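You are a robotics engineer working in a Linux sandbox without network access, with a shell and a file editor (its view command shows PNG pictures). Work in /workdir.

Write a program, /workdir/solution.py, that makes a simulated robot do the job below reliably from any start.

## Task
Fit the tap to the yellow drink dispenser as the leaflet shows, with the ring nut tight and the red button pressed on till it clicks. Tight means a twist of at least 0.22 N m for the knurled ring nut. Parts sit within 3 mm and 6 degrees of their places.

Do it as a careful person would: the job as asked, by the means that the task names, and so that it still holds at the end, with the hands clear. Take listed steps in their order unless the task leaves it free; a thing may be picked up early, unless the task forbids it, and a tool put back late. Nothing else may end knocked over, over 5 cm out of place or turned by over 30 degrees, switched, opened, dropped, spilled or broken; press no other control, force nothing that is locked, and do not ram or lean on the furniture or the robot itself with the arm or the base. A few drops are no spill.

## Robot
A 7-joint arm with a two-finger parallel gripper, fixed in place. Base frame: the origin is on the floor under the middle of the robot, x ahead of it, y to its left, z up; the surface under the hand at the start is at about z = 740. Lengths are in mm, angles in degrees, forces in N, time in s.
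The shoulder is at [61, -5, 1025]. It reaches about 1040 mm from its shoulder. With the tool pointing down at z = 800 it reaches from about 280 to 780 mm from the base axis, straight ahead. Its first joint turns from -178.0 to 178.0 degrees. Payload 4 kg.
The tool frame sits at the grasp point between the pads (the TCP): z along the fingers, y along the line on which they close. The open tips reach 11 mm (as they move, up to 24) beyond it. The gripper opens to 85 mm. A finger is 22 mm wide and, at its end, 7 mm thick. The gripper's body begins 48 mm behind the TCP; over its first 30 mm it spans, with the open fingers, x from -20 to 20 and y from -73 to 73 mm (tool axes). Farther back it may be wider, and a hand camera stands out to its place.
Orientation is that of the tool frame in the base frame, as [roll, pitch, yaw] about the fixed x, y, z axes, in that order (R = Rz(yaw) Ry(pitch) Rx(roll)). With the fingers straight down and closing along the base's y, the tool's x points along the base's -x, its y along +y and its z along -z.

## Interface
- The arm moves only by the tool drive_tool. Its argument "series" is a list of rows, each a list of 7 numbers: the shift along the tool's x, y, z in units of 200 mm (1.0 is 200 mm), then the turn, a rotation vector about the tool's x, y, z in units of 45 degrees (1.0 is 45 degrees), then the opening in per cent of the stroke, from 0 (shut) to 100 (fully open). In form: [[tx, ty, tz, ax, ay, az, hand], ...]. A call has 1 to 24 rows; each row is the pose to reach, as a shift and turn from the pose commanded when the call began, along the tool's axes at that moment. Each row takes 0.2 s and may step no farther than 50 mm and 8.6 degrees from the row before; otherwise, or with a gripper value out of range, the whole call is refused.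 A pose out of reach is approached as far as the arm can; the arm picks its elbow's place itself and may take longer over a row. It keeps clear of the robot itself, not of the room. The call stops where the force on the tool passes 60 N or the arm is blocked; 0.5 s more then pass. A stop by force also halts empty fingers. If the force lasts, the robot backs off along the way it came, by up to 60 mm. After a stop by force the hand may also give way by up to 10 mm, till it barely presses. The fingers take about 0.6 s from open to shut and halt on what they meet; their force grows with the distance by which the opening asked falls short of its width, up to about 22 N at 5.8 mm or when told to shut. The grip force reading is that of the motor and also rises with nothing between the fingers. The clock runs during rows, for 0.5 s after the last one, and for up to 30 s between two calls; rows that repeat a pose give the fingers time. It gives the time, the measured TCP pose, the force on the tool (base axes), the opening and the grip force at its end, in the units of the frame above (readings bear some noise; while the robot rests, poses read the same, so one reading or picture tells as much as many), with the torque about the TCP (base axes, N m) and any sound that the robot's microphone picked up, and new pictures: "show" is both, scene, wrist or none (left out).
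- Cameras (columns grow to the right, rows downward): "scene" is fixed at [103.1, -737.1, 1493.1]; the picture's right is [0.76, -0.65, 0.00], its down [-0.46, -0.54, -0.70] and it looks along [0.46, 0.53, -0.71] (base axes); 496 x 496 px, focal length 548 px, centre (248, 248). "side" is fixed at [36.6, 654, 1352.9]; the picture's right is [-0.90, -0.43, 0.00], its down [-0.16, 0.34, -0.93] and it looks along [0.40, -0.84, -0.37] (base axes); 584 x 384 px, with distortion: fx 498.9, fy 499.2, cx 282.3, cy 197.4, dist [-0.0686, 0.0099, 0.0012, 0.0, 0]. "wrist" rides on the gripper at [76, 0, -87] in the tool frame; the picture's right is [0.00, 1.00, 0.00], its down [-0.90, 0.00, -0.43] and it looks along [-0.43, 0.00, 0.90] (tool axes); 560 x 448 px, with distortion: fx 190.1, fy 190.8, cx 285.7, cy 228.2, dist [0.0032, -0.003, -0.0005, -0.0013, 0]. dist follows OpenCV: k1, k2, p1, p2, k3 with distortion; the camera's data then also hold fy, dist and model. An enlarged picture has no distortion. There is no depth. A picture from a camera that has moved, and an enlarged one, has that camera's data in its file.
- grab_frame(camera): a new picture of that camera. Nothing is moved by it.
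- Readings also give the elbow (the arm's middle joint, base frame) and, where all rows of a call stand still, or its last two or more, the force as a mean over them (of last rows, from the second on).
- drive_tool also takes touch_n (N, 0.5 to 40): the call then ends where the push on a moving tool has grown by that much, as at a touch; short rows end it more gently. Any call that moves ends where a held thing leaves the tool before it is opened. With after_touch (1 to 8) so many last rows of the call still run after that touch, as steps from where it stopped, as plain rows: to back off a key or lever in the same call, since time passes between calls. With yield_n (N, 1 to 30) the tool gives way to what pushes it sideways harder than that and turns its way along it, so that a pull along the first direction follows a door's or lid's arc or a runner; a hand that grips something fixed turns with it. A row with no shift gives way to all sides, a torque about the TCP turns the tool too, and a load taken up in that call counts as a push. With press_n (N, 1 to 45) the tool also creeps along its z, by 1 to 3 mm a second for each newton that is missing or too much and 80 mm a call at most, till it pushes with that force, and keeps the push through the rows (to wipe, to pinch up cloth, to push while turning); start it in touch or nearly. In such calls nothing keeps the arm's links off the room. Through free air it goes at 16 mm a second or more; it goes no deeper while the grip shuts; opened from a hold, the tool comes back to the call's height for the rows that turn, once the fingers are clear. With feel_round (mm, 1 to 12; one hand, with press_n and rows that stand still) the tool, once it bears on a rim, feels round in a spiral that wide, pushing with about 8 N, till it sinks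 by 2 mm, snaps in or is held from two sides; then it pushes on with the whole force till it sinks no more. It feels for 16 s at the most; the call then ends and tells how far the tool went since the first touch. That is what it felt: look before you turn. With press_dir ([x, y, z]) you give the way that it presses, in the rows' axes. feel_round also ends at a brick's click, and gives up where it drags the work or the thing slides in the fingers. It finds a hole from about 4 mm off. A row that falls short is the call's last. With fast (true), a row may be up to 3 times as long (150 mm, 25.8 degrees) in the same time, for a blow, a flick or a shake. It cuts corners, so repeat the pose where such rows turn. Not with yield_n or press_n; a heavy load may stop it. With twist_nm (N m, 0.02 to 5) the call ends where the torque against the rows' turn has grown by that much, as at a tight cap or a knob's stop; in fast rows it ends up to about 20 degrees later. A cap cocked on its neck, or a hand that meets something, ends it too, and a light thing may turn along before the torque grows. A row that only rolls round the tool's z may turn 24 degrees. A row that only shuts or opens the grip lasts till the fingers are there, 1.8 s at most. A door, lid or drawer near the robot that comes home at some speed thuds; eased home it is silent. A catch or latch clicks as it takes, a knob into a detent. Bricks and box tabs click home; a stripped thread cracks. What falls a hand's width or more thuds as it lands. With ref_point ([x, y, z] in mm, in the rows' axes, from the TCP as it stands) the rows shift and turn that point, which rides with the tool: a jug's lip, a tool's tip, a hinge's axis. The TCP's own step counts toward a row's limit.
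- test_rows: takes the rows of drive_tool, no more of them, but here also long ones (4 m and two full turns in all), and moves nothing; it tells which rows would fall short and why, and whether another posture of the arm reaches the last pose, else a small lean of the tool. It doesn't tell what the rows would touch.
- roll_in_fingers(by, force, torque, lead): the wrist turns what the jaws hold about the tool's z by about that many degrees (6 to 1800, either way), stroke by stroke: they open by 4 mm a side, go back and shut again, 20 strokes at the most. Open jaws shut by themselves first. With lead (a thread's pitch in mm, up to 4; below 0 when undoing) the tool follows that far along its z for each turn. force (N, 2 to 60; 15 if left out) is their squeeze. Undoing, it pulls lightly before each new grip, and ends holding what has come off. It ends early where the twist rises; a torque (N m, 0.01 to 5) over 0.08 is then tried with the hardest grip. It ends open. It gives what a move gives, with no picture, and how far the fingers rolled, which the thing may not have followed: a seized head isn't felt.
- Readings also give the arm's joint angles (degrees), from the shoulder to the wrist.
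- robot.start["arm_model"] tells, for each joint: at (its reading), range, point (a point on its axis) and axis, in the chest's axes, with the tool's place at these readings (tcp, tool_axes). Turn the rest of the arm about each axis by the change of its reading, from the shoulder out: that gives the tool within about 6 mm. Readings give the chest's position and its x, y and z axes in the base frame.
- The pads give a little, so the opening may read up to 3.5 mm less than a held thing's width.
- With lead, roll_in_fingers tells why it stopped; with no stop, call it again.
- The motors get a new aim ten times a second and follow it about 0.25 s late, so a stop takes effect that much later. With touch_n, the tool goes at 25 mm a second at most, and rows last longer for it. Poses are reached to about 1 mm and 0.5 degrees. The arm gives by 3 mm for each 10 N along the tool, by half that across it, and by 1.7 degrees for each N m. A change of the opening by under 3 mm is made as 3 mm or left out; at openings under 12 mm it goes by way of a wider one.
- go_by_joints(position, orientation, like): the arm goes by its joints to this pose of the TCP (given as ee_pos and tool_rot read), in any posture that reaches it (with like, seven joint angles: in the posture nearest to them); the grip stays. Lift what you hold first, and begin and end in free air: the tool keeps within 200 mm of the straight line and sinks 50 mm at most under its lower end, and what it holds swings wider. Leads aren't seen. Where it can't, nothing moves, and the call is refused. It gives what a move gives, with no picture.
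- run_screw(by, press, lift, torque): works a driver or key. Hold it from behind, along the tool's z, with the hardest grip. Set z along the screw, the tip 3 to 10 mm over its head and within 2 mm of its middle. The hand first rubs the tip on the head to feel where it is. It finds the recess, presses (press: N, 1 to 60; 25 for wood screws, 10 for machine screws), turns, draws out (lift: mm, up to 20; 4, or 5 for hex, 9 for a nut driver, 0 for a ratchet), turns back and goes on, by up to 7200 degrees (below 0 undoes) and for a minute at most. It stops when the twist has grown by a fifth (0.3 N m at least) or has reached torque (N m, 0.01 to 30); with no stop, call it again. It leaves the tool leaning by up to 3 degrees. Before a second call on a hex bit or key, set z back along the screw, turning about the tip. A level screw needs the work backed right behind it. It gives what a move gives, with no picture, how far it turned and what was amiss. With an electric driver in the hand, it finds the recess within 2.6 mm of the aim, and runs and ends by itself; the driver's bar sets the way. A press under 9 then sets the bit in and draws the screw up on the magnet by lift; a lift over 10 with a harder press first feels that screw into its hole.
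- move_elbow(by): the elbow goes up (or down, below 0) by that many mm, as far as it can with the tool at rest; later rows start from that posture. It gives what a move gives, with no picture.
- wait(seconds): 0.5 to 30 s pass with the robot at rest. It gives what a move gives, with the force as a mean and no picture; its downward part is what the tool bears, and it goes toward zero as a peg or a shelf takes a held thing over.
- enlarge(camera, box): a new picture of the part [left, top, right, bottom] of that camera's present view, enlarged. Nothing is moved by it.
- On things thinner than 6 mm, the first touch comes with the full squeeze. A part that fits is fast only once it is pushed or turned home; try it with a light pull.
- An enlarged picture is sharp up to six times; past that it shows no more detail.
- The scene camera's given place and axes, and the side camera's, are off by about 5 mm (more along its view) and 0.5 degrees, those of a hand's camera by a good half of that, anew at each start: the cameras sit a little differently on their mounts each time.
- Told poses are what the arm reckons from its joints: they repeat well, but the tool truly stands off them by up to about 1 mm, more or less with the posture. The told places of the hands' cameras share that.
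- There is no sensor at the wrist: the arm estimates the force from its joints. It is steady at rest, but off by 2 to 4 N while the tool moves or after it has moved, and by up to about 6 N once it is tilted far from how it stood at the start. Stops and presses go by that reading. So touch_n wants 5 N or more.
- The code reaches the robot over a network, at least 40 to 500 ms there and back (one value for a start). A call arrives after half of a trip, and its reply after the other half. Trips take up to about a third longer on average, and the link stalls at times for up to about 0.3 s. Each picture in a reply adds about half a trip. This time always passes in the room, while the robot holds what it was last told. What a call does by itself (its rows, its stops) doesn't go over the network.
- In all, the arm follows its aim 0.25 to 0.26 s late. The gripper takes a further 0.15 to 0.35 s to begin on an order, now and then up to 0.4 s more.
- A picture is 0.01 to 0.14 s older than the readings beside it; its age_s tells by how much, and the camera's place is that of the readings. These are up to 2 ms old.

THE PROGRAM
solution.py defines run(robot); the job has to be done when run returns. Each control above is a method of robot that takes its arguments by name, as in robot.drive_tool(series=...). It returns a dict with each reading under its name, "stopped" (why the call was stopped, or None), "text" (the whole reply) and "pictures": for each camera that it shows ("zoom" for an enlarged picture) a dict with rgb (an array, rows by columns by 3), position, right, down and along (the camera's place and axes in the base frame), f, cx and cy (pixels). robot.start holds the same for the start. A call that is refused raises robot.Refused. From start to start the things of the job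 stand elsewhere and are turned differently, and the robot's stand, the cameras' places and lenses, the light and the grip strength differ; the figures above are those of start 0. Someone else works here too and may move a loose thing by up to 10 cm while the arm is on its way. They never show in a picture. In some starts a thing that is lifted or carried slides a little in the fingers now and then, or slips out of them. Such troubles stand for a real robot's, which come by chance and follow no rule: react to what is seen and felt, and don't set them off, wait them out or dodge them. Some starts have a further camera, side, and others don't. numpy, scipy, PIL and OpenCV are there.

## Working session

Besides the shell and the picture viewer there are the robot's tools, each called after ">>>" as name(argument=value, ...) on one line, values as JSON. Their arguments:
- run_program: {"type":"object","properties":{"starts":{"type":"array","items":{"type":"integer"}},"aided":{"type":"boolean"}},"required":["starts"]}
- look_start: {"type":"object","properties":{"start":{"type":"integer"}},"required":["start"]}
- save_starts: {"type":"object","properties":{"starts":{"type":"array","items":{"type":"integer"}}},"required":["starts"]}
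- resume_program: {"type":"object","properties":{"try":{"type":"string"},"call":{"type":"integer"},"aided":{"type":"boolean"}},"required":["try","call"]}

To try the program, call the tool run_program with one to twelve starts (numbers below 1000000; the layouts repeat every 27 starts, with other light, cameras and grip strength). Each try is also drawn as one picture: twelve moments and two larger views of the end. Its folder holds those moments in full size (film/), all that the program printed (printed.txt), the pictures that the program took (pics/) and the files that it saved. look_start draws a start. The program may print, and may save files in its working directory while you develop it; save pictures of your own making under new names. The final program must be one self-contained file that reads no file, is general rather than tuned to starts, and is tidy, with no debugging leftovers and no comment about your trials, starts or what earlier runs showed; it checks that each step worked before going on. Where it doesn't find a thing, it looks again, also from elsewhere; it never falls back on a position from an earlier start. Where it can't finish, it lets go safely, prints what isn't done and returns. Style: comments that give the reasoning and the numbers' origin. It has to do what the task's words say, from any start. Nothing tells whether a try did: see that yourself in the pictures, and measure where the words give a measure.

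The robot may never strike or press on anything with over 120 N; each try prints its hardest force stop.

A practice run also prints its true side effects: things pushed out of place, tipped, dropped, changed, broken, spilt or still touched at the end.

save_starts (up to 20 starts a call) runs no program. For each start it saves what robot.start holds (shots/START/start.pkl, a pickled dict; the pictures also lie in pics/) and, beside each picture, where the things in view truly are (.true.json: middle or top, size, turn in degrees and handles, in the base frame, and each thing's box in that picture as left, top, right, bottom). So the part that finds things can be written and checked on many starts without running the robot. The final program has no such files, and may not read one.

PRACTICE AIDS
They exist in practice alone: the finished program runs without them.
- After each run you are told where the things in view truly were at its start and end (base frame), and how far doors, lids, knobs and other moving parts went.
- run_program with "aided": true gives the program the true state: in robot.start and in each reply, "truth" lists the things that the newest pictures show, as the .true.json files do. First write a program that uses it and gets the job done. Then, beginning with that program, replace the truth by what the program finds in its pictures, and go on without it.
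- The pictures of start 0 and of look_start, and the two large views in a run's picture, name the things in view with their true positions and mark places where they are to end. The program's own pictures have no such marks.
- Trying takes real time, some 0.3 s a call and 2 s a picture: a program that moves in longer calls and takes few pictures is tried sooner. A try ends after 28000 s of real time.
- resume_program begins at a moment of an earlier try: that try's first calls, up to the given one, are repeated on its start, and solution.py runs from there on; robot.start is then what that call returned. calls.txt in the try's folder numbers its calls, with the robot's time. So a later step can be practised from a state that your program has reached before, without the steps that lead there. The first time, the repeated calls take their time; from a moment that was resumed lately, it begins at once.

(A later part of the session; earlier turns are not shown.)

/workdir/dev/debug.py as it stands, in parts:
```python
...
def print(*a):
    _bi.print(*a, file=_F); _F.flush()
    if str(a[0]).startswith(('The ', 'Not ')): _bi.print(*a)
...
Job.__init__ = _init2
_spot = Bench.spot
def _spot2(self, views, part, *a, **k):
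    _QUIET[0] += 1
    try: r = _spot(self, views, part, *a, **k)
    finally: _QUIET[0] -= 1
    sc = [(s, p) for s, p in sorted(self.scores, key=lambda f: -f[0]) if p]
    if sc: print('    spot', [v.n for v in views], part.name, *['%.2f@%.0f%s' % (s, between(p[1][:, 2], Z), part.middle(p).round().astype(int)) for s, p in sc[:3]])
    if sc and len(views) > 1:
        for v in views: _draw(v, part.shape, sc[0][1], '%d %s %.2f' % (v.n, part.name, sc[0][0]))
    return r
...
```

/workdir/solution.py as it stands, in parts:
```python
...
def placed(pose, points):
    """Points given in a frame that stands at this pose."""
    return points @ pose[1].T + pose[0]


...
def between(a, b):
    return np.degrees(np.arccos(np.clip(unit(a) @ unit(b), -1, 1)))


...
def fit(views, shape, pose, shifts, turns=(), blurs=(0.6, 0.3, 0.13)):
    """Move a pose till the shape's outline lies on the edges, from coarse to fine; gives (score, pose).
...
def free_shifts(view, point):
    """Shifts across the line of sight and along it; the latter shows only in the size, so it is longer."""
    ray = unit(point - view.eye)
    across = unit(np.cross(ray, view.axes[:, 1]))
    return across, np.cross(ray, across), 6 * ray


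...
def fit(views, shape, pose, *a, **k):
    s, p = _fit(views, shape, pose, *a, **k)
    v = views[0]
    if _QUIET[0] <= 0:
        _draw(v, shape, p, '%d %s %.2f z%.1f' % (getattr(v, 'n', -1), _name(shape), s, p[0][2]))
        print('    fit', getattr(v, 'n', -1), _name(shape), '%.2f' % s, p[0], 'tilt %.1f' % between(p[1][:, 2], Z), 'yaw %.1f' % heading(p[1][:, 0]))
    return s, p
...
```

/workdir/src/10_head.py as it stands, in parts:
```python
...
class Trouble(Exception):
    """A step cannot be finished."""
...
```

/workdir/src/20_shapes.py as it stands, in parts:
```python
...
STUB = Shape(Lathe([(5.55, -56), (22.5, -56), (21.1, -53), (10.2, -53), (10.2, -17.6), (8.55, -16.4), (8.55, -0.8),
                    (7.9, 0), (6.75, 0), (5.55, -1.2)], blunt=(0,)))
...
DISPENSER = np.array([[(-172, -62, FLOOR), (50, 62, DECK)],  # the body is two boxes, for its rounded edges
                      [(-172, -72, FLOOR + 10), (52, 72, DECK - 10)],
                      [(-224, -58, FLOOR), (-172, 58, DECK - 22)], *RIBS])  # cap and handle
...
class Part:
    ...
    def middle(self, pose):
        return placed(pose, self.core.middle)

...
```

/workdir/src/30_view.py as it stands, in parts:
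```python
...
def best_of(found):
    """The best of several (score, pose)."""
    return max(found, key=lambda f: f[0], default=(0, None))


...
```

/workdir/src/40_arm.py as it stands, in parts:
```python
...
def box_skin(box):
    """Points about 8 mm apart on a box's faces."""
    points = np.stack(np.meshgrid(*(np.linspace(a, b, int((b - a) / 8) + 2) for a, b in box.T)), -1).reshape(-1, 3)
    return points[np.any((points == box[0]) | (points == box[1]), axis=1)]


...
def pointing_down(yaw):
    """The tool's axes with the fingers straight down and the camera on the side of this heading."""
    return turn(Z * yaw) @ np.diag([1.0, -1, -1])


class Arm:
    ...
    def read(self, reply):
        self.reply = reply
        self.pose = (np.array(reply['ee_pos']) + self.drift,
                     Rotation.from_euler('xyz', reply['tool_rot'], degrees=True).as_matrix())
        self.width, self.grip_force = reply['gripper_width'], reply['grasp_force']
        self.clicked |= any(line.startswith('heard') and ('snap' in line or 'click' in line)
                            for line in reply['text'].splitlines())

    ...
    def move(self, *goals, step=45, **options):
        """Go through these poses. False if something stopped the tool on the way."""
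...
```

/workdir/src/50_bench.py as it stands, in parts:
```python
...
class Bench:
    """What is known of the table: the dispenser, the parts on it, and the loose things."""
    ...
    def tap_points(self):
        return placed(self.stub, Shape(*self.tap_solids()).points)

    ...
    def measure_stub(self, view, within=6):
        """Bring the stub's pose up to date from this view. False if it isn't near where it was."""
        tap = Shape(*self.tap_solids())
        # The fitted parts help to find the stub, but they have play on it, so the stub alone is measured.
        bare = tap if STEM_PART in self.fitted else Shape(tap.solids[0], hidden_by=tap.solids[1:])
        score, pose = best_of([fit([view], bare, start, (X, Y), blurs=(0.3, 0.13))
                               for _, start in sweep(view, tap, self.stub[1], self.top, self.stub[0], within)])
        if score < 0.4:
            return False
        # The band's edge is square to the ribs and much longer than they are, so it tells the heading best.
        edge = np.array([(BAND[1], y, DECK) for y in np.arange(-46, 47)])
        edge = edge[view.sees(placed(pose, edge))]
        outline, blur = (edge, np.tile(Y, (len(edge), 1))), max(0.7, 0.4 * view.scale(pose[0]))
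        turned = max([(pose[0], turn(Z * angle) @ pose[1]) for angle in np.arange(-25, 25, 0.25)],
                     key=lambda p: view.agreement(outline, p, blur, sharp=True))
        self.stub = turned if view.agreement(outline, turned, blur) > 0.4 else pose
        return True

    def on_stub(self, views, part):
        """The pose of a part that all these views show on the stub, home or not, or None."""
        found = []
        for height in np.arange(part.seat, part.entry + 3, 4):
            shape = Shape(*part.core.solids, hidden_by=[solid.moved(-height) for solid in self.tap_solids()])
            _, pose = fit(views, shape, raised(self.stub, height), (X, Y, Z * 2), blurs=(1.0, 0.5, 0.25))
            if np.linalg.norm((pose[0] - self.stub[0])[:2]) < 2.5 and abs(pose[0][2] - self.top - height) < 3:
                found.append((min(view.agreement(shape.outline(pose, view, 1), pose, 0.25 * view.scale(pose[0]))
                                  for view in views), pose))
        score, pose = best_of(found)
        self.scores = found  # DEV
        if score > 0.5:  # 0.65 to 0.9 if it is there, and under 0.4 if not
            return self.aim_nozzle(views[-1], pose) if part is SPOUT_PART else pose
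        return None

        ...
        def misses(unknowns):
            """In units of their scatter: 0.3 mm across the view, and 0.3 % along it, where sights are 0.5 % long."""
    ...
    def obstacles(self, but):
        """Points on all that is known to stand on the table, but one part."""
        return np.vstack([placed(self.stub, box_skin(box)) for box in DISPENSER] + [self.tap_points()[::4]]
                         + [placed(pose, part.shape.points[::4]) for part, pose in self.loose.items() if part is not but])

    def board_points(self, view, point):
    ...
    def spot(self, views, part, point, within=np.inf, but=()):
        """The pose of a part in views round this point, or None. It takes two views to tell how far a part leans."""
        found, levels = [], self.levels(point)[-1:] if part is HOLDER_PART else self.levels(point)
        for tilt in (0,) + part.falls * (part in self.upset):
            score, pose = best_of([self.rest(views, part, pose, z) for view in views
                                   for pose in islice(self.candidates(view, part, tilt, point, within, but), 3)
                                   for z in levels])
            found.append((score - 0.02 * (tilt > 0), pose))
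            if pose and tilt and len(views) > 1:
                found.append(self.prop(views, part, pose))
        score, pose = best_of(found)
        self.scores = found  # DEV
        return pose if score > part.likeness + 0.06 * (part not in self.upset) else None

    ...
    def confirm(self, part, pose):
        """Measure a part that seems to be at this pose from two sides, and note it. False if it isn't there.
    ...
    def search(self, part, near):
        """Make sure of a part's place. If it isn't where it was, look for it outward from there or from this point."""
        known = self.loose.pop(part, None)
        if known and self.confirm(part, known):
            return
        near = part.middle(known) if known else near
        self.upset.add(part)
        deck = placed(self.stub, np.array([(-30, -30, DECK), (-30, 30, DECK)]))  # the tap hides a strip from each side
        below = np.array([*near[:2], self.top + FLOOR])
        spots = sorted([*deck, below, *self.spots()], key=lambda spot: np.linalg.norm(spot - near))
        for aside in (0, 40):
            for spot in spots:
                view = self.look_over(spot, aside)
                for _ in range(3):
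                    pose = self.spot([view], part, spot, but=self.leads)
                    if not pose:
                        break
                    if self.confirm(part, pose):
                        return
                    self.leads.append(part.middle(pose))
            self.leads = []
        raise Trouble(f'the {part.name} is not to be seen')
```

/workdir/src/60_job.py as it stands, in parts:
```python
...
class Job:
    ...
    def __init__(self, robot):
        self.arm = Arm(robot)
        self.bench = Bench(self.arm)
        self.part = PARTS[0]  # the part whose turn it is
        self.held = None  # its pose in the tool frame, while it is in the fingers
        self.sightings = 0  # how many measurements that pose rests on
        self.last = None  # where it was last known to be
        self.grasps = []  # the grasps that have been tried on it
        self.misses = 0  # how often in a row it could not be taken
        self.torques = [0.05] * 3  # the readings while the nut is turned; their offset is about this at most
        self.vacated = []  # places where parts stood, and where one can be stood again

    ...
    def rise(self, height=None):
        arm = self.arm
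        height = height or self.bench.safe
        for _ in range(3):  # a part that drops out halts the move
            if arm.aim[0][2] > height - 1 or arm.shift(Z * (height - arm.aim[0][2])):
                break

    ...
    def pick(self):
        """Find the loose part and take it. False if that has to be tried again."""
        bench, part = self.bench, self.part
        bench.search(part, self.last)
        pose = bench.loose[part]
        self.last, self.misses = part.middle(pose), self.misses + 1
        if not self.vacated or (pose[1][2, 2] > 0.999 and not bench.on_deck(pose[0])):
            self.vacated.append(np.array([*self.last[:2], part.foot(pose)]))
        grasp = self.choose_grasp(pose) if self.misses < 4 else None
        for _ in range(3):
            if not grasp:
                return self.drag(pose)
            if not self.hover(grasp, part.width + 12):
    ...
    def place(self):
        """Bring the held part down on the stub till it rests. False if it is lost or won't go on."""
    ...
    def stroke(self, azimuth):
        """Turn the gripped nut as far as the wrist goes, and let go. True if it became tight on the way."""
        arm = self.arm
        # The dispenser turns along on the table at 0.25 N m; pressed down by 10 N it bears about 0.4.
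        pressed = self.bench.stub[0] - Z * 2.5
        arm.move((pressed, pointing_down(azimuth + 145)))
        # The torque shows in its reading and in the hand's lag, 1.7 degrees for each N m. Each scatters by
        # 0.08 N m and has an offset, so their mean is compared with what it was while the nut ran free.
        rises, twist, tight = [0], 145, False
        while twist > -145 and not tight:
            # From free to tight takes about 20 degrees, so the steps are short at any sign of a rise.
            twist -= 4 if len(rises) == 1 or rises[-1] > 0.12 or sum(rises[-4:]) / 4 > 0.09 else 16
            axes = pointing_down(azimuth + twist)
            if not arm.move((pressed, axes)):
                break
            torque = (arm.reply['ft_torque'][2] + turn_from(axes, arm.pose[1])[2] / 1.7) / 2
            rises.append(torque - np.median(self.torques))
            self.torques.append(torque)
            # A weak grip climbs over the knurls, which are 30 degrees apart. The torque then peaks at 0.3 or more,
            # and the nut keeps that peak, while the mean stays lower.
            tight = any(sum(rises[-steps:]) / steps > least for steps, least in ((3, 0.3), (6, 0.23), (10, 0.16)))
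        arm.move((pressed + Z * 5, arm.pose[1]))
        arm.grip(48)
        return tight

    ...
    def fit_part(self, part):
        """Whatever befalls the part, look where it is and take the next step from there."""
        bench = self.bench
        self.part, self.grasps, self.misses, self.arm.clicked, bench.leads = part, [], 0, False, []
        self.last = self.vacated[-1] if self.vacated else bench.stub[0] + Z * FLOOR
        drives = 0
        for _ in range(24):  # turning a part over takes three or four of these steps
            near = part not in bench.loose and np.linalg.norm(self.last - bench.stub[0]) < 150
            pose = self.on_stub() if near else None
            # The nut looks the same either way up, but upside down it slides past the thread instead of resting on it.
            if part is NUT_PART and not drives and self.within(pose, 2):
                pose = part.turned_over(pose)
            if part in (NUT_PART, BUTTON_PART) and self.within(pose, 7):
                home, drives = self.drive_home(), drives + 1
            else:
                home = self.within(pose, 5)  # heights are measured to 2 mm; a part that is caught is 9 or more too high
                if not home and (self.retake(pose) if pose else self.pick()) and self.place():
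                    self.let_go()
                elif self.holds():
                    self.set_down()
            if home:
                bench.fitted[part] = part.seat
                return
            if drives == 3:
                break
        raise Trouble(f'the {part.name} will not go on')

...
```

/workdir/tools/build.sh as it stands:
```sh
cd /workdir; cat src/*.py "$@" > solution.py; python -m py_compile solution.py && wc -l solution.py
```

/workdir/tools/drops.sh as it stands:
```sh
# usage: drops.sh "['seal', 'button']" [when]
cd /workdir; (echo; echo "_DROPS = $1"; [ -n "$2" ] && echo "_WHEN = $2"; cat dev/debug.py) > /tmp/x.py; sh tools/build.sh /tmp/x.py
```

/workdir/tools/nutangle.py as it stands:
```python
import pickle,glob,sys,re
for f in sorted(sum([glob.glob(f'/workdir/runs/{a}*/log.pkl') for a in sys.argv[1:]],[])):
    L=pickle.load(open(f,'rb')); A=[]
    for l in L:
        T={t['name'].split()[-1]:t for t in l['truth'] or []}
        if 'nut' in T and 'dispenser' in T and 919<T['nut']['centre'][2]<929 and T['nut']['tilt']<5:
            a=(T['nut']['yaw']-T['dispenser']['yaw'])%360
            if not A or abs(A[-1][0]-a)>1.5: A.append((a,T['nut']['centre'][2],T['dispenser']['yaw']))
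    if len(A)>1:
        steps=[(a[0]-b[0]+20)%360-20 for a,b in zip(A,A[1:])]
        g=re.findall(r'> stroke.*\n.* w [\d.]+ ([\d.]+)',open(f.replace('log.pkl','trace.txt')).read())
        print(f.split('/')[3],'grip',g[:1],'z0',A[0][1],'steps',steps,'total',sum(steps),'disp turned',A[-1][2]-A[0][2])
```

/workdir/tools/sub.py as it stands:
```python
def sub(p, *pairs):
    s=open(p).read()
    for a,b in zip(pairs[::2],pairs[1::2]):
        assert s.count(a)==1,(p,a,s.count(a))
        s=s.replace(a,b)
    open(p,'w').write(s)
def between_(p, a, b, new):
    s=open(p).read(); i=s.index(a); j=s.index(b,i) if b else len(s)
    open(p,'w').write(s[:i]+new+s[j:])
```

```bash
cd /workdir; cp -r src src_v3; python - <<'EOF'
exec(open('tools/sub.py').read())
sub('src/50_bench.py',
"        self.scores = found  # DEV\n        if score > 0.5:", "        if score > 0.5:",
"        self.scores = found  # DEV\n        return pose if", "        return pose if",
'''        """Make sure of a part's place. If it isn't where it was, look for it outward from there or from this point."""
        known = self.loose.pop(part, None)
        if known and self.confirm(part, known):
            return
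''','''        """Make sure of a part's place. If it isn't where it was, look for it outward from there or from this point.

        False if it is nowhere to be seen."""
        known = self.loose.pop(part, None)
        if known and self.confirm(part, known):
            return True
''',
'''                    if self.confirm(part, pose):
                        return
''','''                    if self.confirm(part, pose):
                        return True
''',
"        raise Trouble(f'the {part.name} is not to be seen')\n","        return False\n")
sub('src/60_job.py',
'''        bench.search(part, self.last)
''','''        if not bench.search(part, self.last):
            if self.lost:
                raise Trouble(f'the {part.name} is not to be seen')
            self.lost, self.last = True, bench.stub[0]  # it may have been overlooked on the stub
            return False
''',
'''        self.torques = [0.05] * 3  # the readings while the nut is turned; their offset is about this at most
''','''        self.lost = False  # whether a whole search for it has been in vain
        self.torques = [0.05] * 3  # the readings while the nut runs free; their offset is about this at most
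        self.screwed = 0  # how far the nut has been turned
''',
'''        self.part, self.grasps, self.misses, self.arm.clicked, bench.leads = part, [], 0, False, []
''','''        self.part, self.grasps, self.misses, self.lost = part, [], 0, False
        self.arm.clicked, bench.leads = False, []
''',
'''        # 0.08 N m and has an offset, so their mean is compared with what it was while the nut ran free.
''','''        # 0.08 N m and has an offset that drifts, so their mean is compared with what it was lately.
''',
'''            # From free to tight takes about 20 degrees, so the steps are short at any sign of a rise.
            twist -= 4 if len(rises) == 1 or rises[-1] > 0.12 or sum(rises[-4:]) / 4 > 0.09 else 16
            axes''','''            # From free to tight takes about 20 degrees, and what is turned beyond that turns the dispenser. So the
            # steps get shorter near the end of the thread's three turns, and short at any sign of a rise.
            rising = len(rises) == 1 or rises[-1] > 0.12 or sum(rises[-4:]) / 4 > 0.09
            step = 4 if rising else 16 if self.screwed < 1000 else 8
            twist, self.screwed = twist - step, self.screwed + step
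            axes''',
'''            rises.append(torque - np.median(self.torques))
            self.torques.append(torque)
''','''            rises.append(torque - np.median(self.torques[-24:]))
            if not rising or self.screwed < 1000:
                self.torques.append(torque)
''')
sub('dev/debug.py',"sorted(self.scores, key","sorted(_LAST[0], key",
"_spot = Bench.spot\n","_LAST = [[]]; _best = best_of\ndef best_of(found):\n    _LAST[0] = found; return _best(found)\n_spot = Bench.spot\n")
EOF
awk 'length>120{print FILENAME":"FNR": "length": "$0}' src/*.py
```

```text
src/20_shapes.py:157: 121: STEM_PART = Part('valve stem', STEM, 'plain or black', 15, (31, 38), hold=32.5, seat=-30, likeness=0.42, falls=(85, 180))
src/40_arm.py:192: 121:         """A pose at the height z for a look at this point, which lies back mm ahead of the TCP, on the camera's side."""
src/50_bench.py:117: 122:         score, pose = best_of([fit([view], STUB, start, free_shifts(view, place), blurs=(0.3, 0.13)) for start in starts])
src/50_bench.py:121: 121:         """Pictures can't tell a low camera from a high stub, so the shut fingers feel its height. False if it's gone."""
src/50_bench.py:167: 121:             best = least_squares(lambda unknowns: np.r_[misses(unknowns).ravel(), unknowns[:3] / 4, unknowns[3:6] / 0.3],
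src/50_bench.py:183: 122:                          + [placed(pose, part.shape.points[::4]) for part, pose in self.loose.items() if part is not but])
src/50_bench.py:339: 122:             self.loose = {p: at for p, at in self.loose.items() if np.linalg.norm(p.middle(at) - part.middle(found)) > 15}
src/60_job.py:133: 123:             room = np.linalg.norm((points - place)[:, :2], axis=1).min(initial=99) - np.abs(part.shape.points[:, :2]).max()
src/60_job.py:332: 132:                     change = np.linalg.norm(placed(pose, gripped) - placed(known, gripped)) + between(pose[1][:, 2], axes[:, 2]) / 2
```

```bash
cd /workdir; python - <<'EOF'
exec(open('tools/sub.py').read())
sub('src/20_shapes.py',"hold=32.5, seat=-30, likeness=0.42, falls=(85, 180))","hold=32.5, seat=-30, likeness=0.42,\n                 falls=(85, 180))")
sub('src/40_arm.py','''"""A pose at the height z for a look at this point, which lies back mm ahead of the TCP, on the camera's side."""''',
'''"""A pose at the height z for a look at this point, which then lies back mm from the TCP toward the camera."""''')
sub('src/50_bench.py',
"        score, pose = best_of([fit([view], STUB, start, free_shifts(view, place), blurs=(0.3, 0.13)) for start in starts])\n",
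"        shifts = free_shifts(view, place)\n        score, pose = best_of([fit([view], STUB, start, shifts, blurs=(0.3, 0.13)) for start in starts])\n",
'''"""Pictures can't tell a low camera from a high stub, so the shut fingers feel its height. False if it's gone."""''',
'''"""Pictures can't tell a low camera from a high stub, so the shut fingers feel its height. False if gone."""''',
'''            best = least_squares(lambda unknowns: np.r_[misses(unknowns).ravel(), unknowns[:3] / 4, unknowns[3:6] / 0.3],
                                 best, loss='soft_l1', f_scale=2).x
''','''            best = least_squares(lambda guess: np.r_[misses(guess).ravel(), guess[:3] / 4, guess[3:6] / 0.3],
                                 best, loss='soft_l1', f_scale=2).x
''',
'''        return np.vstack([placed(self.stub, box_skin(box)) for box in DISPENSER] + [self.tap_points()[::4]]
                         + [placed(pose, part.shape.points[::4]) for part, pose in self.loose.items() if part is not but])
''','''        loose = [placed(pose, part.shape.points[::4]) for part, pose in self.loose.items() if part is not but]
        return np.vstack([placed(self.stub, box_skin(box)) for box in DISPENSER] + [self.tap_points()[::4]] + loose)
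''',
'''            self.loose = {p: at for p, at in self.loose.items() if np.linalg.norm(p.middle(at) - part.middle(found)) > 15}
''','''            self.loose = {other: at for other, at in self.loose.items()
                          if np.linalg.norm(other.middle(at) - part.middle(found)) > 15}
''')
sub('src/60_job.py',
'''            room = np.linalg.norm((points - place)[:, :2], axis=1).min(initial=99) - np.abs(part.shape.points[:, :2]).max()
''','''            radius = np.abs(part.shape.points[:, :2]).max()
            room = np.linalg.norm((points - place)[:, :2], axis=1).min(initial=99) - radius
''',
'''                    change = np.linalg.norm(placed(pose, gripped) - placed(known, gripped)) + between(pose[1][:, 2], axes[:, 2]) / 2
                    found.append((score - 0.008 * change, pose))
''','''                    shift = np.linalg.norm(placed(pose, gripped) - placed(known, gripped))
                    found.append((score - 0.008 * shift - 0.004 * between(pose[1][:, 2], axes[:, 2]), pose))
''')
EOF
awk 'length>120{print FILENAME":"FNR": "length": "$0}' src/*.py; sh tools/build.sh; python -m pyflakes solution.py 2>&1 | head; grep -n -i "dev\|debug\|trial\|start [0-9]\|run [0-9]" solution.py
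```

```text
1534 solution.py
python3.13: No module named pyflakes
```

```bash
cd /workdir; sh tools/build.sh dev/debug.py
```

```text
1658 solution.py
```

>>> run_program(starts=[87,88,89,90,91,92,93,94,95,108,109,110], aided=true)

```text
start 87: the program ran to its end; ended at 562 s after 350 calls; force stops 0; side effects: none; picture: runs/034_start87/film.png
truly, at the start (base frame, mm): drink dispenser middle [526.0, -170.0, 840.0], turned -128.0 degrees; tap seal middle [394.0, -383.0, 752.0], turned -88.0 degrees; tap spout middle [455.0, -403.0, 758.0], turned -88.0 degrees; valve stem middle [419.0, -547.0, 760.0], turned -129.0 degrees; knurled ring nut middle [489.0, -552.0, 747.0], turned 100.0 degrees; tap button middle [514.0, -414.0, 759.0], turned 77.0 degrees
truly, at the end (base frame, mm): drink dispenser middle [526.0, -170.0, 840.0], turned -128.0 degrees; tap seal middle [473.0, -238.0, 891.0], turned -76.0 degrees; tap spout middle [464.0, -248.0, 905.0], turned -128.0 degrees; valve stem middle [473.0, -238.0, 930.0], turned 72.0 degrees; knurled ring nut middle [473.0, -237.0, 922.0], turned -78.0 degrees; tap button middle [473.0, -237.0, 944.0], turned -121.0 degrees; dispenser leaflet middle [818.0, -219.0, 873.0], turned -86.0 degrees; tap parts board middle [458.0, -419.0, 752.0], turned -88.0 degrees
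The tap is fitted.
ok ok ok ok ok
END real 549 s, 350 calls, 72 looks

start 88: the program ran to its end; ended at 582 s after 354 calls; force stops 0; side effects: none; picture: runs/034_start88/film.png
truly, at the start (base frame, mm): drink dispenser middle [258.0, -404.0, 840.0], turned -105.0 degrees; tap seal middle [21.0, -516.0, 752.0], turned -136.0 degrees; tap spout middle [47.0, -575.0, 758.0], turned -136.0 degrees; valve stem middle [-11.0, -695.0, 760.0], turned 13.0 degrees; knurled ring nut middle [-14.0, -623.0, 755.0], turned 144.0 degrees; tap button middle [105.0, -605.0, 759.0], turned -136.0 degrees; dispenser leaflet middle [338.0, -739.0, 873.0], turned -144.0 degrees
truly, at the end (base frame, mm): drink dispenser middle [258.0, -405.0, 840.0], turned -105.0 degrees; tap seal middle [236.0, -488.0, 891.0], turned -53.0 degrees; tap spout middle [232.0, -501.0, 905.0], turned -105.0 degrees; valve stem middle [237.0, -488.0, 930.0], turned 98.0 degrees; knurled ring nut middle [236.0, -487.0, 922.0], turned -140.0 degrees; tap button middle [236.0, -487.0, 944.0], turned 109.0 degrees; dispenser leaflet middle [338.0, -739.0, 873.0], turned -144.0 degrees; tap parts board middle [36.0, -588.0, 752.0], turned -136.0 degrees
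truly, parts that move: brown mailer right front ear turns from 90 (shut) to 0 (open) degrees: -0 at the start, -0 to -0 on the way, -0 at the end; brown mailer right inner wall turns from 90 (shut) to 0 (open) degrees: 0 at the start, 0 to 0 on the way, 0 at the end; brown mailer right outer wall turns from 90 (shut) to 0 (open) degrees: -0 at the start, -0 to -0 on the way, -0 at the end; brown mailer front wall turns from 90 (shut) to 0 (open) degrees: 0 at the start, 0 to 0 on the way, 0 at the end; brown mailer left front ear turns from 90 (shut) to 0 (open) degrees: -0 at the start, -0 to -0 on the way, -0 at the end; brown mailer left outer wall turns from 90 (shut) to 0 (open) degrees: -0 at the start, -0 to -0 on the way, -0 at the end
The tap is fitted.
ok ok ok ok ok
END real 585 s, 354 calls, 72 looks

start 89: the program ran to its end; ended at 638 s after 356 calls; force stops 0; side effects: none; picture: runs/034_start89/film.png
truly, at the start (base frame, mm): drink dispenser middle [334.0, -447.0, 840.0], turned 147.0 degrees; tap seal middle [134.0, -555.0, 752.0], turned -139.0 degrees; tap spout middle [157.0, -615.0, 758.0], turned -139.0 degrees; valve stem middle [5.0, -676.0, 760.0], turned -32.0 degrees; knurled ring nut middle [44.0, -724.0, 747.0], turned 147.0 degrees; tap button middle [214.0, -647.0, 759.0], turned -139.0 degrees
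truly, at the end (base frame, mm): drink dispenser middle [331.0, -450.0, 840.0], turned 144.0 degrees; tap seal middle [262.0, -399.0, 891.0], turned -5.0 degrees; tap spout middle [252.0, -391.0, 905.0], turned 143.0 degrees; valve stem middle [262.0, -400.0, 930.0], turned -58.0 degrees; knurled ring nut middle [263.0, -400.0, 922.0], turned 86.0 degrees; tap button middle [263.0, -400.0, 944.0], turned -6.0 degrees; dispenser leaflet middle [562.0, -663.0, 873.0], turned -142.0 degrees; tap parts board middle [146.0, -627.0, 752.0], turned -139.0 degrees
The tap is fitted.
ok ok ok ok ok
END real 590 s, 356 calls, 74 looks

start 90: the program ran to its end; ended at 614 s after 365 calls; force stops 0; side effects: none; picture: runs/034_start90/film.png
truly, at the start (base frame, mm): drink dispenser middle [459.0, -67.0, 840.0], turned -47.0 degrees; tap seal middle [385.0, -296.0, 752.0], turned -95.0 degrees; tap spout middle [443.0, -323.0, 758.0], turned -95.0 degrees; valve stem middle [499.0, -471.0, 760.0], turned -106.0 degrees; knurled ring nut middle [393.0, -464.0, 747.0], turned 60.0 degrees; tap button middle [509.0, -357.0, 759.0], turned 126.0 degrees; tap parts board middle [444.0, -339.0, 752.0], turned -95.0 degrees
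truly, at the end (base frame, mm): drink dispenser middle [462.0, -64.0, 840.0], turned -49.0 degrees; tap seal middle [518.0, -129.0, 891.0], turned 167.0 degrees; tap spout middle [527.0, -139.0, 905.0], turned -50.0 degrees; valve stem middle [518.0, -129.0, 930.0], turned -15.0 degrees; knurled ring nut middle [518.0, -129.0, 922.0], turned -42.0 degrees; tap button middle [518.0, -129.0, 944.0], turned 17.0 degrees; dispenser leaflet middle [772.0, -144.0, 873.0], turned -92.0 degrees; tap parts board middle [444.0, -339.0, 752.0], turned -95.0 degrees
The tap is fitted.
ok ok ok ok ok
END real 575 s, 365 calls, 74 looks

start 91: the program ran to its end; ended at 841 s after 411 calls; force stops 0; side effects: none; picture: runs/034_start91/film.png
truly, at the start (base frame, mm): drink dispenser middle [265.0, -489.0, 840.0], turned -48.0 degrees; tap seal middle [93.0, -520.0, 752.0], turned -135.0 degrees; tap spout middle [119.0, -578.0, 758.0], turned -135.0 degrees; valve stem middle [38.0, -692.0, 760.0], turned -136.0 degrees; knurled ring nut middle [3.0, -659.0, 747.0], turned -46.0 degrees; tap button middle [165.0, -622.0, 759.0], turned 172.0 degrees
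truly, at the end (base frame, mm): drink dispenser middle [313.0, -454.0, 840.0], turned -48.0 degrees; tap seal middle [370.0, -518.0, 891.0], turned 131.0 degrees; tap spout middle [380.0, -528.0, 905.0], turned -48.0 degrees; valve stem middle [371.0, -518.0, 930.0], turned 176.0 degrees; knurled ring nut middle [370.0, -517.0, 922.0], turned 138.0 degrees; tap button middle [370.0, -517.0, 944.0], turned 114.0 degrees; dispenser leaflet middle [563.0, -605.0, 873.0], turned -144.0 degrees; tap parts board middle [109.0, -590.0, 752.0], turned -135.0 degrees
truly, parts that move: brown mailer right front ear turns from 90 (shut) to 0 (open) degrees: -0 at the start, -0 to -0 on the way, -0 at the end; brown mailer right inner wall turns from 90 (shut) to 0 (open) degrees: 0 at the start, 0 to 0 on the way, 0 at the end; brown mailer right outer wall turns from 90 (shut) to 0 (open) degrees: -0 at the start, -0 to -0 on the way, -0 at the end; brown mailer front wall turns from 90 (shut) to 0 (open) degrees: 0 at the start, 0 to 0 on the way, 0 at the end; brown mailer left front ear turns from 90 (shut) to 0 (open) degrees: -0 at the start, -0 to -0 on the way, -0 at the end; brown mailer left outer wall turns from 90 (shut) to 0 (open) degrees: -0 at the start, -0 to -0 on the way, -0 at the end; brown mailer left inner wall turns from 90 (shut) to 0 (open) degrees: 0 at the start, 0 to 0 on the way, 0 at the end
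The tap is fitted.
pick place! on_stub! ok ok pick place! ok ok ok
END real 808 s, 411 calls, 97 looks

start 92: the program ran to its end; ended at 622 s after 377 calls; force stops 0; side effects: none; picture: runs/034_start92/film.png
truly, at the start (base frame, mm): drink dispenser middle [432.0, -95.0, 840.0], turned -80.0 degrees; tap seal middle [400.0, -352.0, 752.0], turned -91.0 degrees; tap spout middle [460.0, -375.0, 758.0], turned -91.0 degrees; valve stem middle [448.0, -434.0, 768.0], turned 157.0 degrees; knurled ring nut middle [440.0, -512.0, 747.0], turned -114.0 degrees; tap button middle [513.0, -368.0, 759.0], turned -139.0 degrees
truly, at the end (base frame, mm): drink dispenser middle [433.0, -96.0, 840.0], turned -80.0 degrees; tap seal middle [447.0, -179.0, 891.0], turned 149.0 degrees; tap spout middle [450.0, -194.0, 905.0], turned -80.0 degrees; valve stem middle [447.0, -180.0, 930.0], turned -133.0 degrees; knurled ring nut middle [447.0, -180.0, 922.0], turned 113.0 degrees; tap button middle [447.0, -180.0, 944.0], turned 91.0 degrees; dispenser leaflet middle [745.0, -113.0, 873.0], turned -72.0 degrees; tap parts board middle [461.0, -391.0, 752.0], turned -91.0 degrees
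The tap is fitted.
ok ok ok pick place! on_stub! ok ok
END real 630 s, 377 calls, 83 looks

start 93: the program ran to its end; ended at 629 s after 335 calls; force stops 0; side effects: none; picture: runs/034_start93/film.png
truly, at the start (base frame, mm): drink dispenser middle [371.0, -460.0, 840.0], turned 122.0 degrees; tap seal middle [213.0, -540.0, 752.0], turned 106.0 degrees; tap spout middle [164.0, -603.0, 758.0], turned 88.0 degrees; valve stem middle [230.0, -694.0, 768.0], turned -135.0 degrees; knurled ring nut middle [148.0, -732.0, 747.0], turned 174.0 degrees; tap button middle [285.0, -641.0, 759.0], turned -135.0 degrees
truly, at the end (base frame, mm): drink dispenser middle [371.0, -460.0, 840.0], turned 122.0 degrees; tap seal middle [327.0, -387.0, 891.0], turned 8.0 degrees; tap spout middle [320.0, -376.0, 905.0], turned 121.0 degrees; valve stem middle [326.0, -388.0, 930.0], turned -54.0 degrees; knurled ring nut middle [327.0, -388.0, 922.0], turned -66.0 degrees; tap button middle [327.0, -388.0, 944.0], turned 116.0 degrees; tap parts board middle [216.0, -626.0, 752.0], turned -135.0 degrees; dispenser leaflet middle [610.0, -698.0, 873.0], turned -129.0 degrees
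The tap is fitted.
ok ok ok ok ok
END real 633 s, 335 calls, 74 looks

start 94: the program ran to its end; ended at 609 s after 342 calls; force stops 0; side effects: none; picture: runs/034_start94/film.png
truly, at the start (base frame, mm): drink dispenser middle [328.0, -333.0, 840.0], turned -156.0 degrees; tap seal middle [95.0, -444.0, 752.0], turned -136.0 degrees; tap spout middle [121.0, -502.0, 758.0], turned -136.0 degrees; valve stem middle [62.0, -665.0, 760.0], turned -135.0 degrees; knurled ring nut middle [18.0, -625.0, 747.0], turned 124.0 degrees; tap button middle [180.0, -532.0, 759.0], turned -136.0 degrees
truly, at the end (base frame, mm): drink dispenser middle [327.0, -334.0, 840.0], turned -156.0 degrees; tap seal middle [249.0, -368.0, 891.0], turned -122.0 degrees; tap spout middle [236.0, -373.0, 905.0], turned -157.0 degrees; valve stem middle [249.0, -368.0, 930.0], turned 69.0 degrees; knurled ring nut middle [250.0, -368.0, 922.0], turned 148.0 degrees; tap button middle [250.0, -368.0, 944.0], turned 48.0 degrees; dispenser leaflet middle [471.0, -653.0, 873.0], turned -126.0 degrees; tap parts board middle [111.0, -515.0, 752.0], turned -136.0 degrees
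The tap is fitted.
ok ok ok ok ok
END real 554 s, 342 calls, 73 looks

start 95: the program ran to its end; ended at 617 s after 354 calls; force stops 0; side effects: none; picture: runs/034_start95/film.png
truly, at the start (base frame, mm): drink dispenser middle [437.0, -488.0, 840.0], turned -118.0 degrees; tap seal middle [199.0, -555.0, 752.0], turned -135.0 degrees; tap spout middle [146.0, -606.0, 758.0], turned 149.0 degrees; valve stem middle [100.0, -704.0, 760.0], turned 7.0 degrees; knurled ring nut middle [160.0, -786.0, 747.0], turned -68.0 degrees; tap button middle [270.0, -662.0, 759.0], turned -59.0 degrees
truly, at the end (base frame, mm): drink dispenser middle [437.0, -489.0, 840.0], turned -119.0 degrees; tap seal middle [395.0, -563.0, 891.0], turned 86.0 degrees; tap spout middle [388.0, -575.0, 905.0], turned -119.0 degrees; valve stem middle [395.0, -563.0, 930.0], turned -113.0 degrees; knurled ring nut middle [395.0, -563.0, 922.0], turned 12.0 degrees; tap button middle [396.0, -563.0, 945.0], turned -19.0 degrees; dispenser leaflet middle [511.0, -814.0, 873.0], turned -124.0 degrees; tap parts board middle [216.0, -626.0, 752.0], turned -135.0 degrees
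The tap is fitted.
ok ok ok ok ok
END real 583 s, 354 calls, 73 looks

start 108: the program ran to its end; ended at 741 s after 347 calls; force stops 0; side effects: none; picture: runs/034_start108/film.png
truly, at the start (base frame, mm): drink dispenser middle [531.0, -186.0, 840.0], turned -47.0 degrees; tap seal middle [434.0, -384.0, 752.0], turned 113.0 degrees; tap spout middle [493.0, -424.0, 758.0], turned -90.0 degrees; valve stem middle [438.0, -568.0, 760.0], turned -109.0 degrees; knurled ring nut middle [496.0, -561.0, 747.0], turned 153.0 degrees; tap button middle [555.0, -402.0, 759.0], turned -90.0 degrees; tap parts board middle [495.0, -440.0, 752.0], turned -90.0 degrees
truly, at the end (base frame, mm): drink dispenser middle [531.0, -187.0, 840.0], turned -47.0 degrees; tap seal middle [590.0, -250.0, 891.0], turned 26.0 degrees; tap spout middle [598.0, -259.0, 905.0], turned -47.0 degrees; valve stem middle [590.0, -250.0, 930.0], turned 174.0 degrees; knurled ring nut middle [589.0, -249.0, 922.0], turned 58.0 degrees; tap button middle [589.0, -249.0, 944.0], turned -7.0 degrees; dispenser leaflet middle [819.0, -319.0, 873.0], turned -97.0 degrees; tap parts board middle [495.0, -440.0, 752.0], turned -90.0 degrees
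truly, parts that move: brown mailer right front ear turns from 90 (shut) to 0 (open) degrees: -0 at the start, -0 to -0 on the way, -0 at the end; brown mailer front wall turns from 90 (shut) to 0 (open) degrees: 0 at the start, 0 to 0 on the way, 0 at the end; brown mailer left front ear turns from 90 (shut) to 0 (open) degrees: -0 at the start, -0 to -0 on the way, -0 at the end
The tap is fitted.
ok ok ok ok ok
END real 645 s, 347 calls, 77 looks

start 109: the program ran to its end; ended at 721 s after 373 calls; force stops 0; side effects: none; picture: runs/034_start109/film.png
truly, at the start (base frame, mm): drink dispenser middle [287.0, -403.0, 840.0], turned 119.0 degrees; tap seal middle [100.0, -521.0, 752.0], turned -133.0 degrees; tap spout middle [129.0, -578.0, 758.0], turned -133.0 degrees; valve stem middle [-25.0, -644.0, 760.0], turned -115.0 degrees; knurled ring nut middle [26.0, -706.0, 747.0], turned -168.0 degrees; tap button middle [167.0, -611.0, 759.0], turned 141.0 degrees; tap parts board middle [119.0, -591.0, 752.0], turned -133.0 degrees
truly, at the end (base frame, mm): drink dispenser middle [287.0, -403.0, 840.0], turned 119.0 degrees; tap seal middle [245.0, -328.0, 891.0], turned -43.0 degrees; tap spout middle [239.0, -316.0, 905.0], turned 119.0 degrees; valve stem middle [245.0, -328.0, 930.0], turned 164.0 degrees; knurled ring nut middle [245.0, -328.0, 922.0], turned -157.0 degrees; tap button middle [245.0, -328.0, 944.0], turned -130.0 degrees; tap parts board middle [119.0, -591.0, 752.0], turned -133.0 degrees
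The tap is fitted.
ok ok pick! ok ok ok
END real 644 s, 373 calls, 81 looks

start 110: the program ran to its end; ended at 556 s after 347 calls; force stops 0; side effects: none; picture: runs/034_start110/film.png
truly, at the start (base frame, mm): drink dispenser middle [521.0, -163.0, 840.0], turned -80.0 degrees; tap seal middle [433.0, -402.0, 752.0], turned -90.0 degrees; tap spout middle [493.0, -424.0, 758.0], turned -90.0 degrees; valve stem middle [520.0, -545.0, 760.0], turned -39.0 degrees; knurled ring nut middle [453.0, -513.0, 755.0], turned 94.0 degrees; tap button middle [564.0, -435.0, 759.0], turned 8.0 degrees
truly, at the end (base frame, mm): drink dispenser middle [521.0, -163.0, 840.0], turned -81.0 degrees; tap seal middle [535.0, -247.0, 891.0], turned -40.0 degrees; tap spout middle [537.0, -262.0, 905.0], turned -81.0 degrees; valve stem middle [535.0, -247.0, 930.0], turned -159.0 degrees; knurled ring nut middle [535.0, -247.0, 922.0], turned -47.0 degrees; tap button middle [535.0, -247.0, 944.0], turned -123.0 degrees; dispenser leaflet middle [794.0, -205.0, 873.0], turned -83.0 degrees; tap parts board middle [495.0, -440.0, 752.0], turned -90.0 degrees
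truly, parts that move: brown mailer right front ear turns from 90 (shut) to 0 (open) degrees: -0 at the start, -0 to -0 on the way, -0 at the end; brown mailer front wall turns from 90 (shut) to 0 (open) degrees: 0 at the start, 0 to 0 on the way, 0 at the end; brown mailer left front ear turns from 90 (shut) to 0 (open) degrees: -0 at the start, -0 to -0 on the way, -0 at the end
The tap is fitted.
ok ok ok ok ok
END real 530 s, 347 calls, 72 looks
```

```bash
cd /workdir; python tools/nutangle.py 034 | cut -c1-150; python - <<'EOF'
import re,glob
# rises at the end of tightening
for f in sorted(glob.glob('runs/034*/trace.txt')):
    T=open(f).read()
    m=list(re.finditer(r'> stroke.*?\n(.*?)  < stroke (\w+)',T,re.S))[-1]
    tz=[float(x) for x in re.findall(r'Tz (\S+)',m.group(1))][1:-2]
    import numpy as np
    print(f[5:17],np.round(np.array(tz[-8:])-np.median(tz[:10]),2), 'click' , len(re.findall('heard',T)), re.findall(r'heard[^\n]{0,60}',T)[-1:])
EOF
```

```text
034_start108 grip ['24.3'] z0 926.0 steps [289.0, 297.0, 295.0, 207.0] total 1088.0 disp turned 0.0
034_start109 grip ['40.6'] z0 926.0 steps [290.0, 294.0, 296.0, 212.0] total 1092.0 disp turned 0.0
034_start110 grip ['28.0'] z0 926.0 steps [301.0, 294.0, 290.0, 205.0] total 1090.0 disp turned -1.0
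034_start87 grip ['26.1'] z0 926.0 steps [293.0, 291.0, 291.0, 215.0] total 1090.0 disp turned 0.0
034_start88 grip ['21.2'] z0 926.0 steps [298.0, 290.0, 293.0, 209.0] total 1090.0 disp turned 0.0
034_start89 grip ['31.6'] z0 926.0 steps [295.0, 293.0, 292.0, 215.0] total 1095.0 disp turned -2.0
034_start90 grip ['23.7'] z0 926.0 steps [295.0, 303.0, 297.0, 198.0] total 1093.0 disp turned -2.0
034_start91 grip ['31.6'] z0 926.0 steps [291.0, 290.0, 292.0, 218.0] total 1091.0 disp turned 0.0
034_start92 grip ['37.6'] z0 926.0 steps [295.0, 293.0, 292.0, 212.0] total 1092.0 disp turned 0.0
034_start93 grip ['40.0'] z0 926.0 steps [290.0, 292.0, 292.0, 217.0] total 1091.0 disp turned 0.0
034_start94 grip ['41.2'] z0 926.0 steps [297.0, 294.0, 297.0, 203.0] total 1091.0 disp turned 0.0
034_start95 grip ['29.7'] z0 926.0 steps [296.0, 290.0, 290.0, 215.0] total 1091.0 disp turned -1.0
034_start108 [-0.05 -0.08  0.18  0.34  0.22  0.14  0.28  0.26] click 1 ['heard: snap stopped in row 14: the force on the tool changed by a']
034_start109 [-0.08  0.12  0.08  0.12  0.26  0.3   0.4   0.36] click 1 ['heard: snap stopped in row 11: the force on the tool changed by a']
034_start110 [-0.15 -0.09  0.12  0.16  0.28  0.3   0.31  0.52] click 1 ['heard: snap stopped in row 13: the force on the tool changed by a']
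034_start87/ [-0.09 -0.02  0.12  0.06  0.2   0.24  0.34  0.38] click 1 ['heard: snap stopped in row 13: the force on the tool changed by a']
034_start88/ [0.22 0.33 0.2  0.21 0.13 0.06 0.18 0.24] click 1 ['heard: snap stopped in row 13: the force on the tool changed by a']
034_start89/ [-0.08 -0.15 -0.06  0.01  0.12  0.34  0.28  0.3 ] click 1 ['heard: snap stopped in row 11: the force on the tool changed by a']
034_start90/ [0.09 0.05 0.   0.24 0.24 0.36 0.28 0.35] click 1 ['heard: snap stopped in row 12: the force on the tool changed by a']
034_start91/ [-0.06 -0.02  0.2   0.22  0.2   0.32  0.22  0.18] click 2 ['heard: snap stopped in row 14: the force on the tool changed by a']
034_start92/ [-0.05  0.08  0.07  0.15  0.2   0.32  0.32  0.46] click 1 ['heard: snap stopped in row 12: the force on the tool changed by a']
034_start93/ [0.02 0.01 0.07 0.   0.11 0.26 0.4  0.45] click 1 ['heard: snap stopped in row 13: the force on the tool changed by a']
034_start94/ [ 0.05 -0.11  0.06  0.07  0.08  0.28  0.3   0.46] click 1 ['heard: snap stopped in row 12: the force on the tool changed by a']
034_start95/ [0.05 0.02 0.14 0.17 0.25 0.25 0.28 0.38] click 1 ['heard: snap']
```

View /workdir/runs/034_start91/film.png

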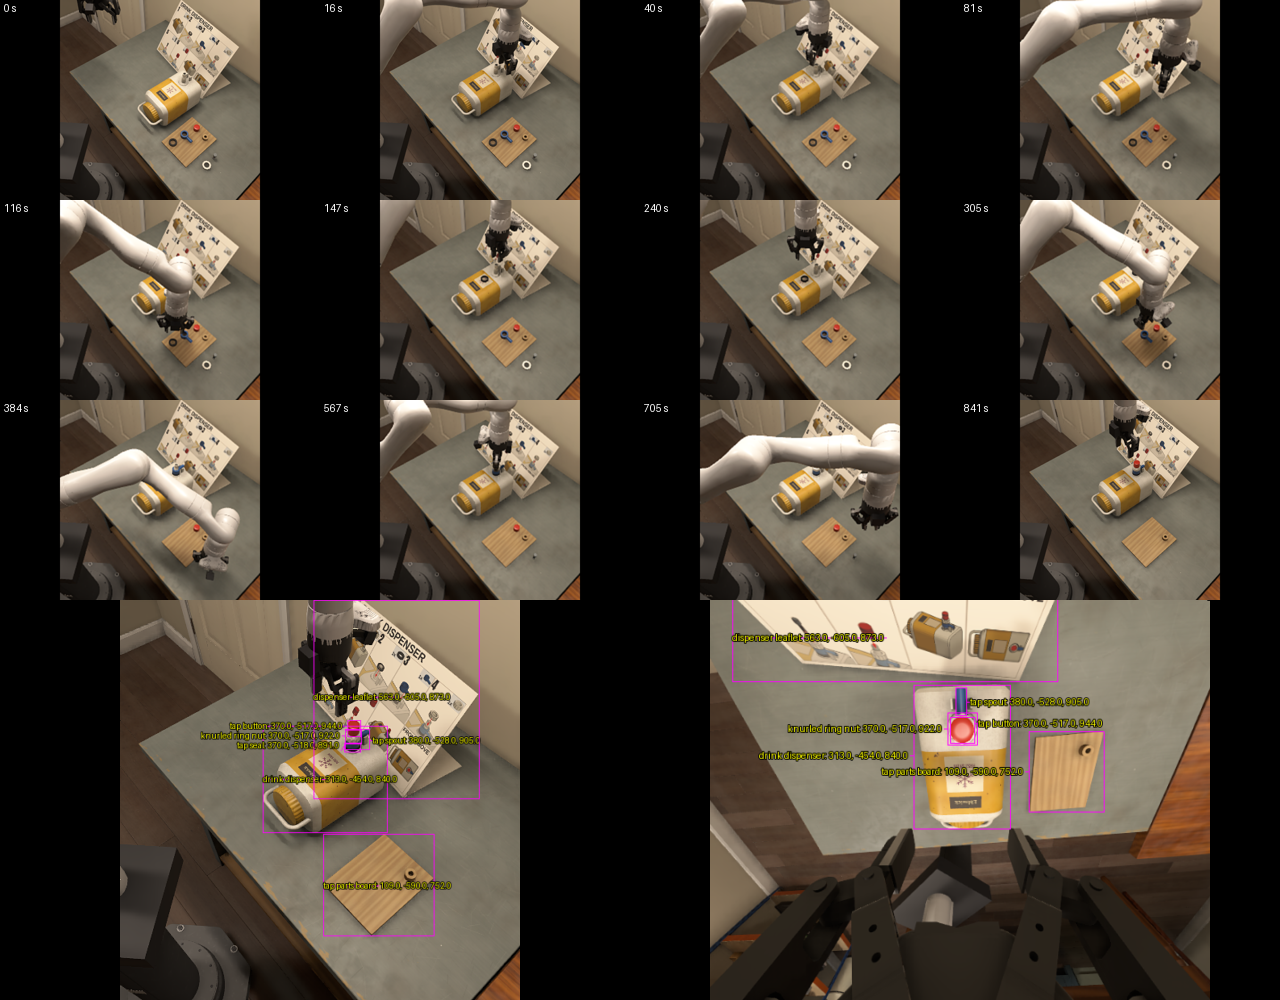

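```bash
cd /workdir; python - <<'EOF'
exec(open('tools/sub.py').read())
sub('src/60_job.py',
'''        arm.move((pressed + Z * 5, arm.pose[1]))
''','''        if tight:  # one more short step, as a margin for the scatter
            arm.move((pressed, pointing_down(azimuth + twist - 4)))
        arm.move((pressed + Z * 5, arm.pose[1]))
''')
EOF
cat tools/drops.sh; sh tools/drops.sh "['seal','spout','ring nut','valve stem','button']" "(2,14)"
```

```text
# usage: drops.sh "['seal', 'button']" [when]
cd /workdir; (echo; echo "_DROPS = $1"; [ -n "$2" ] && echo "_WHEN = $2"; cat dev/debug.py) > /tmp/x.py; sh tools/build.sh /tmp/x.py
1663 solution.py
```

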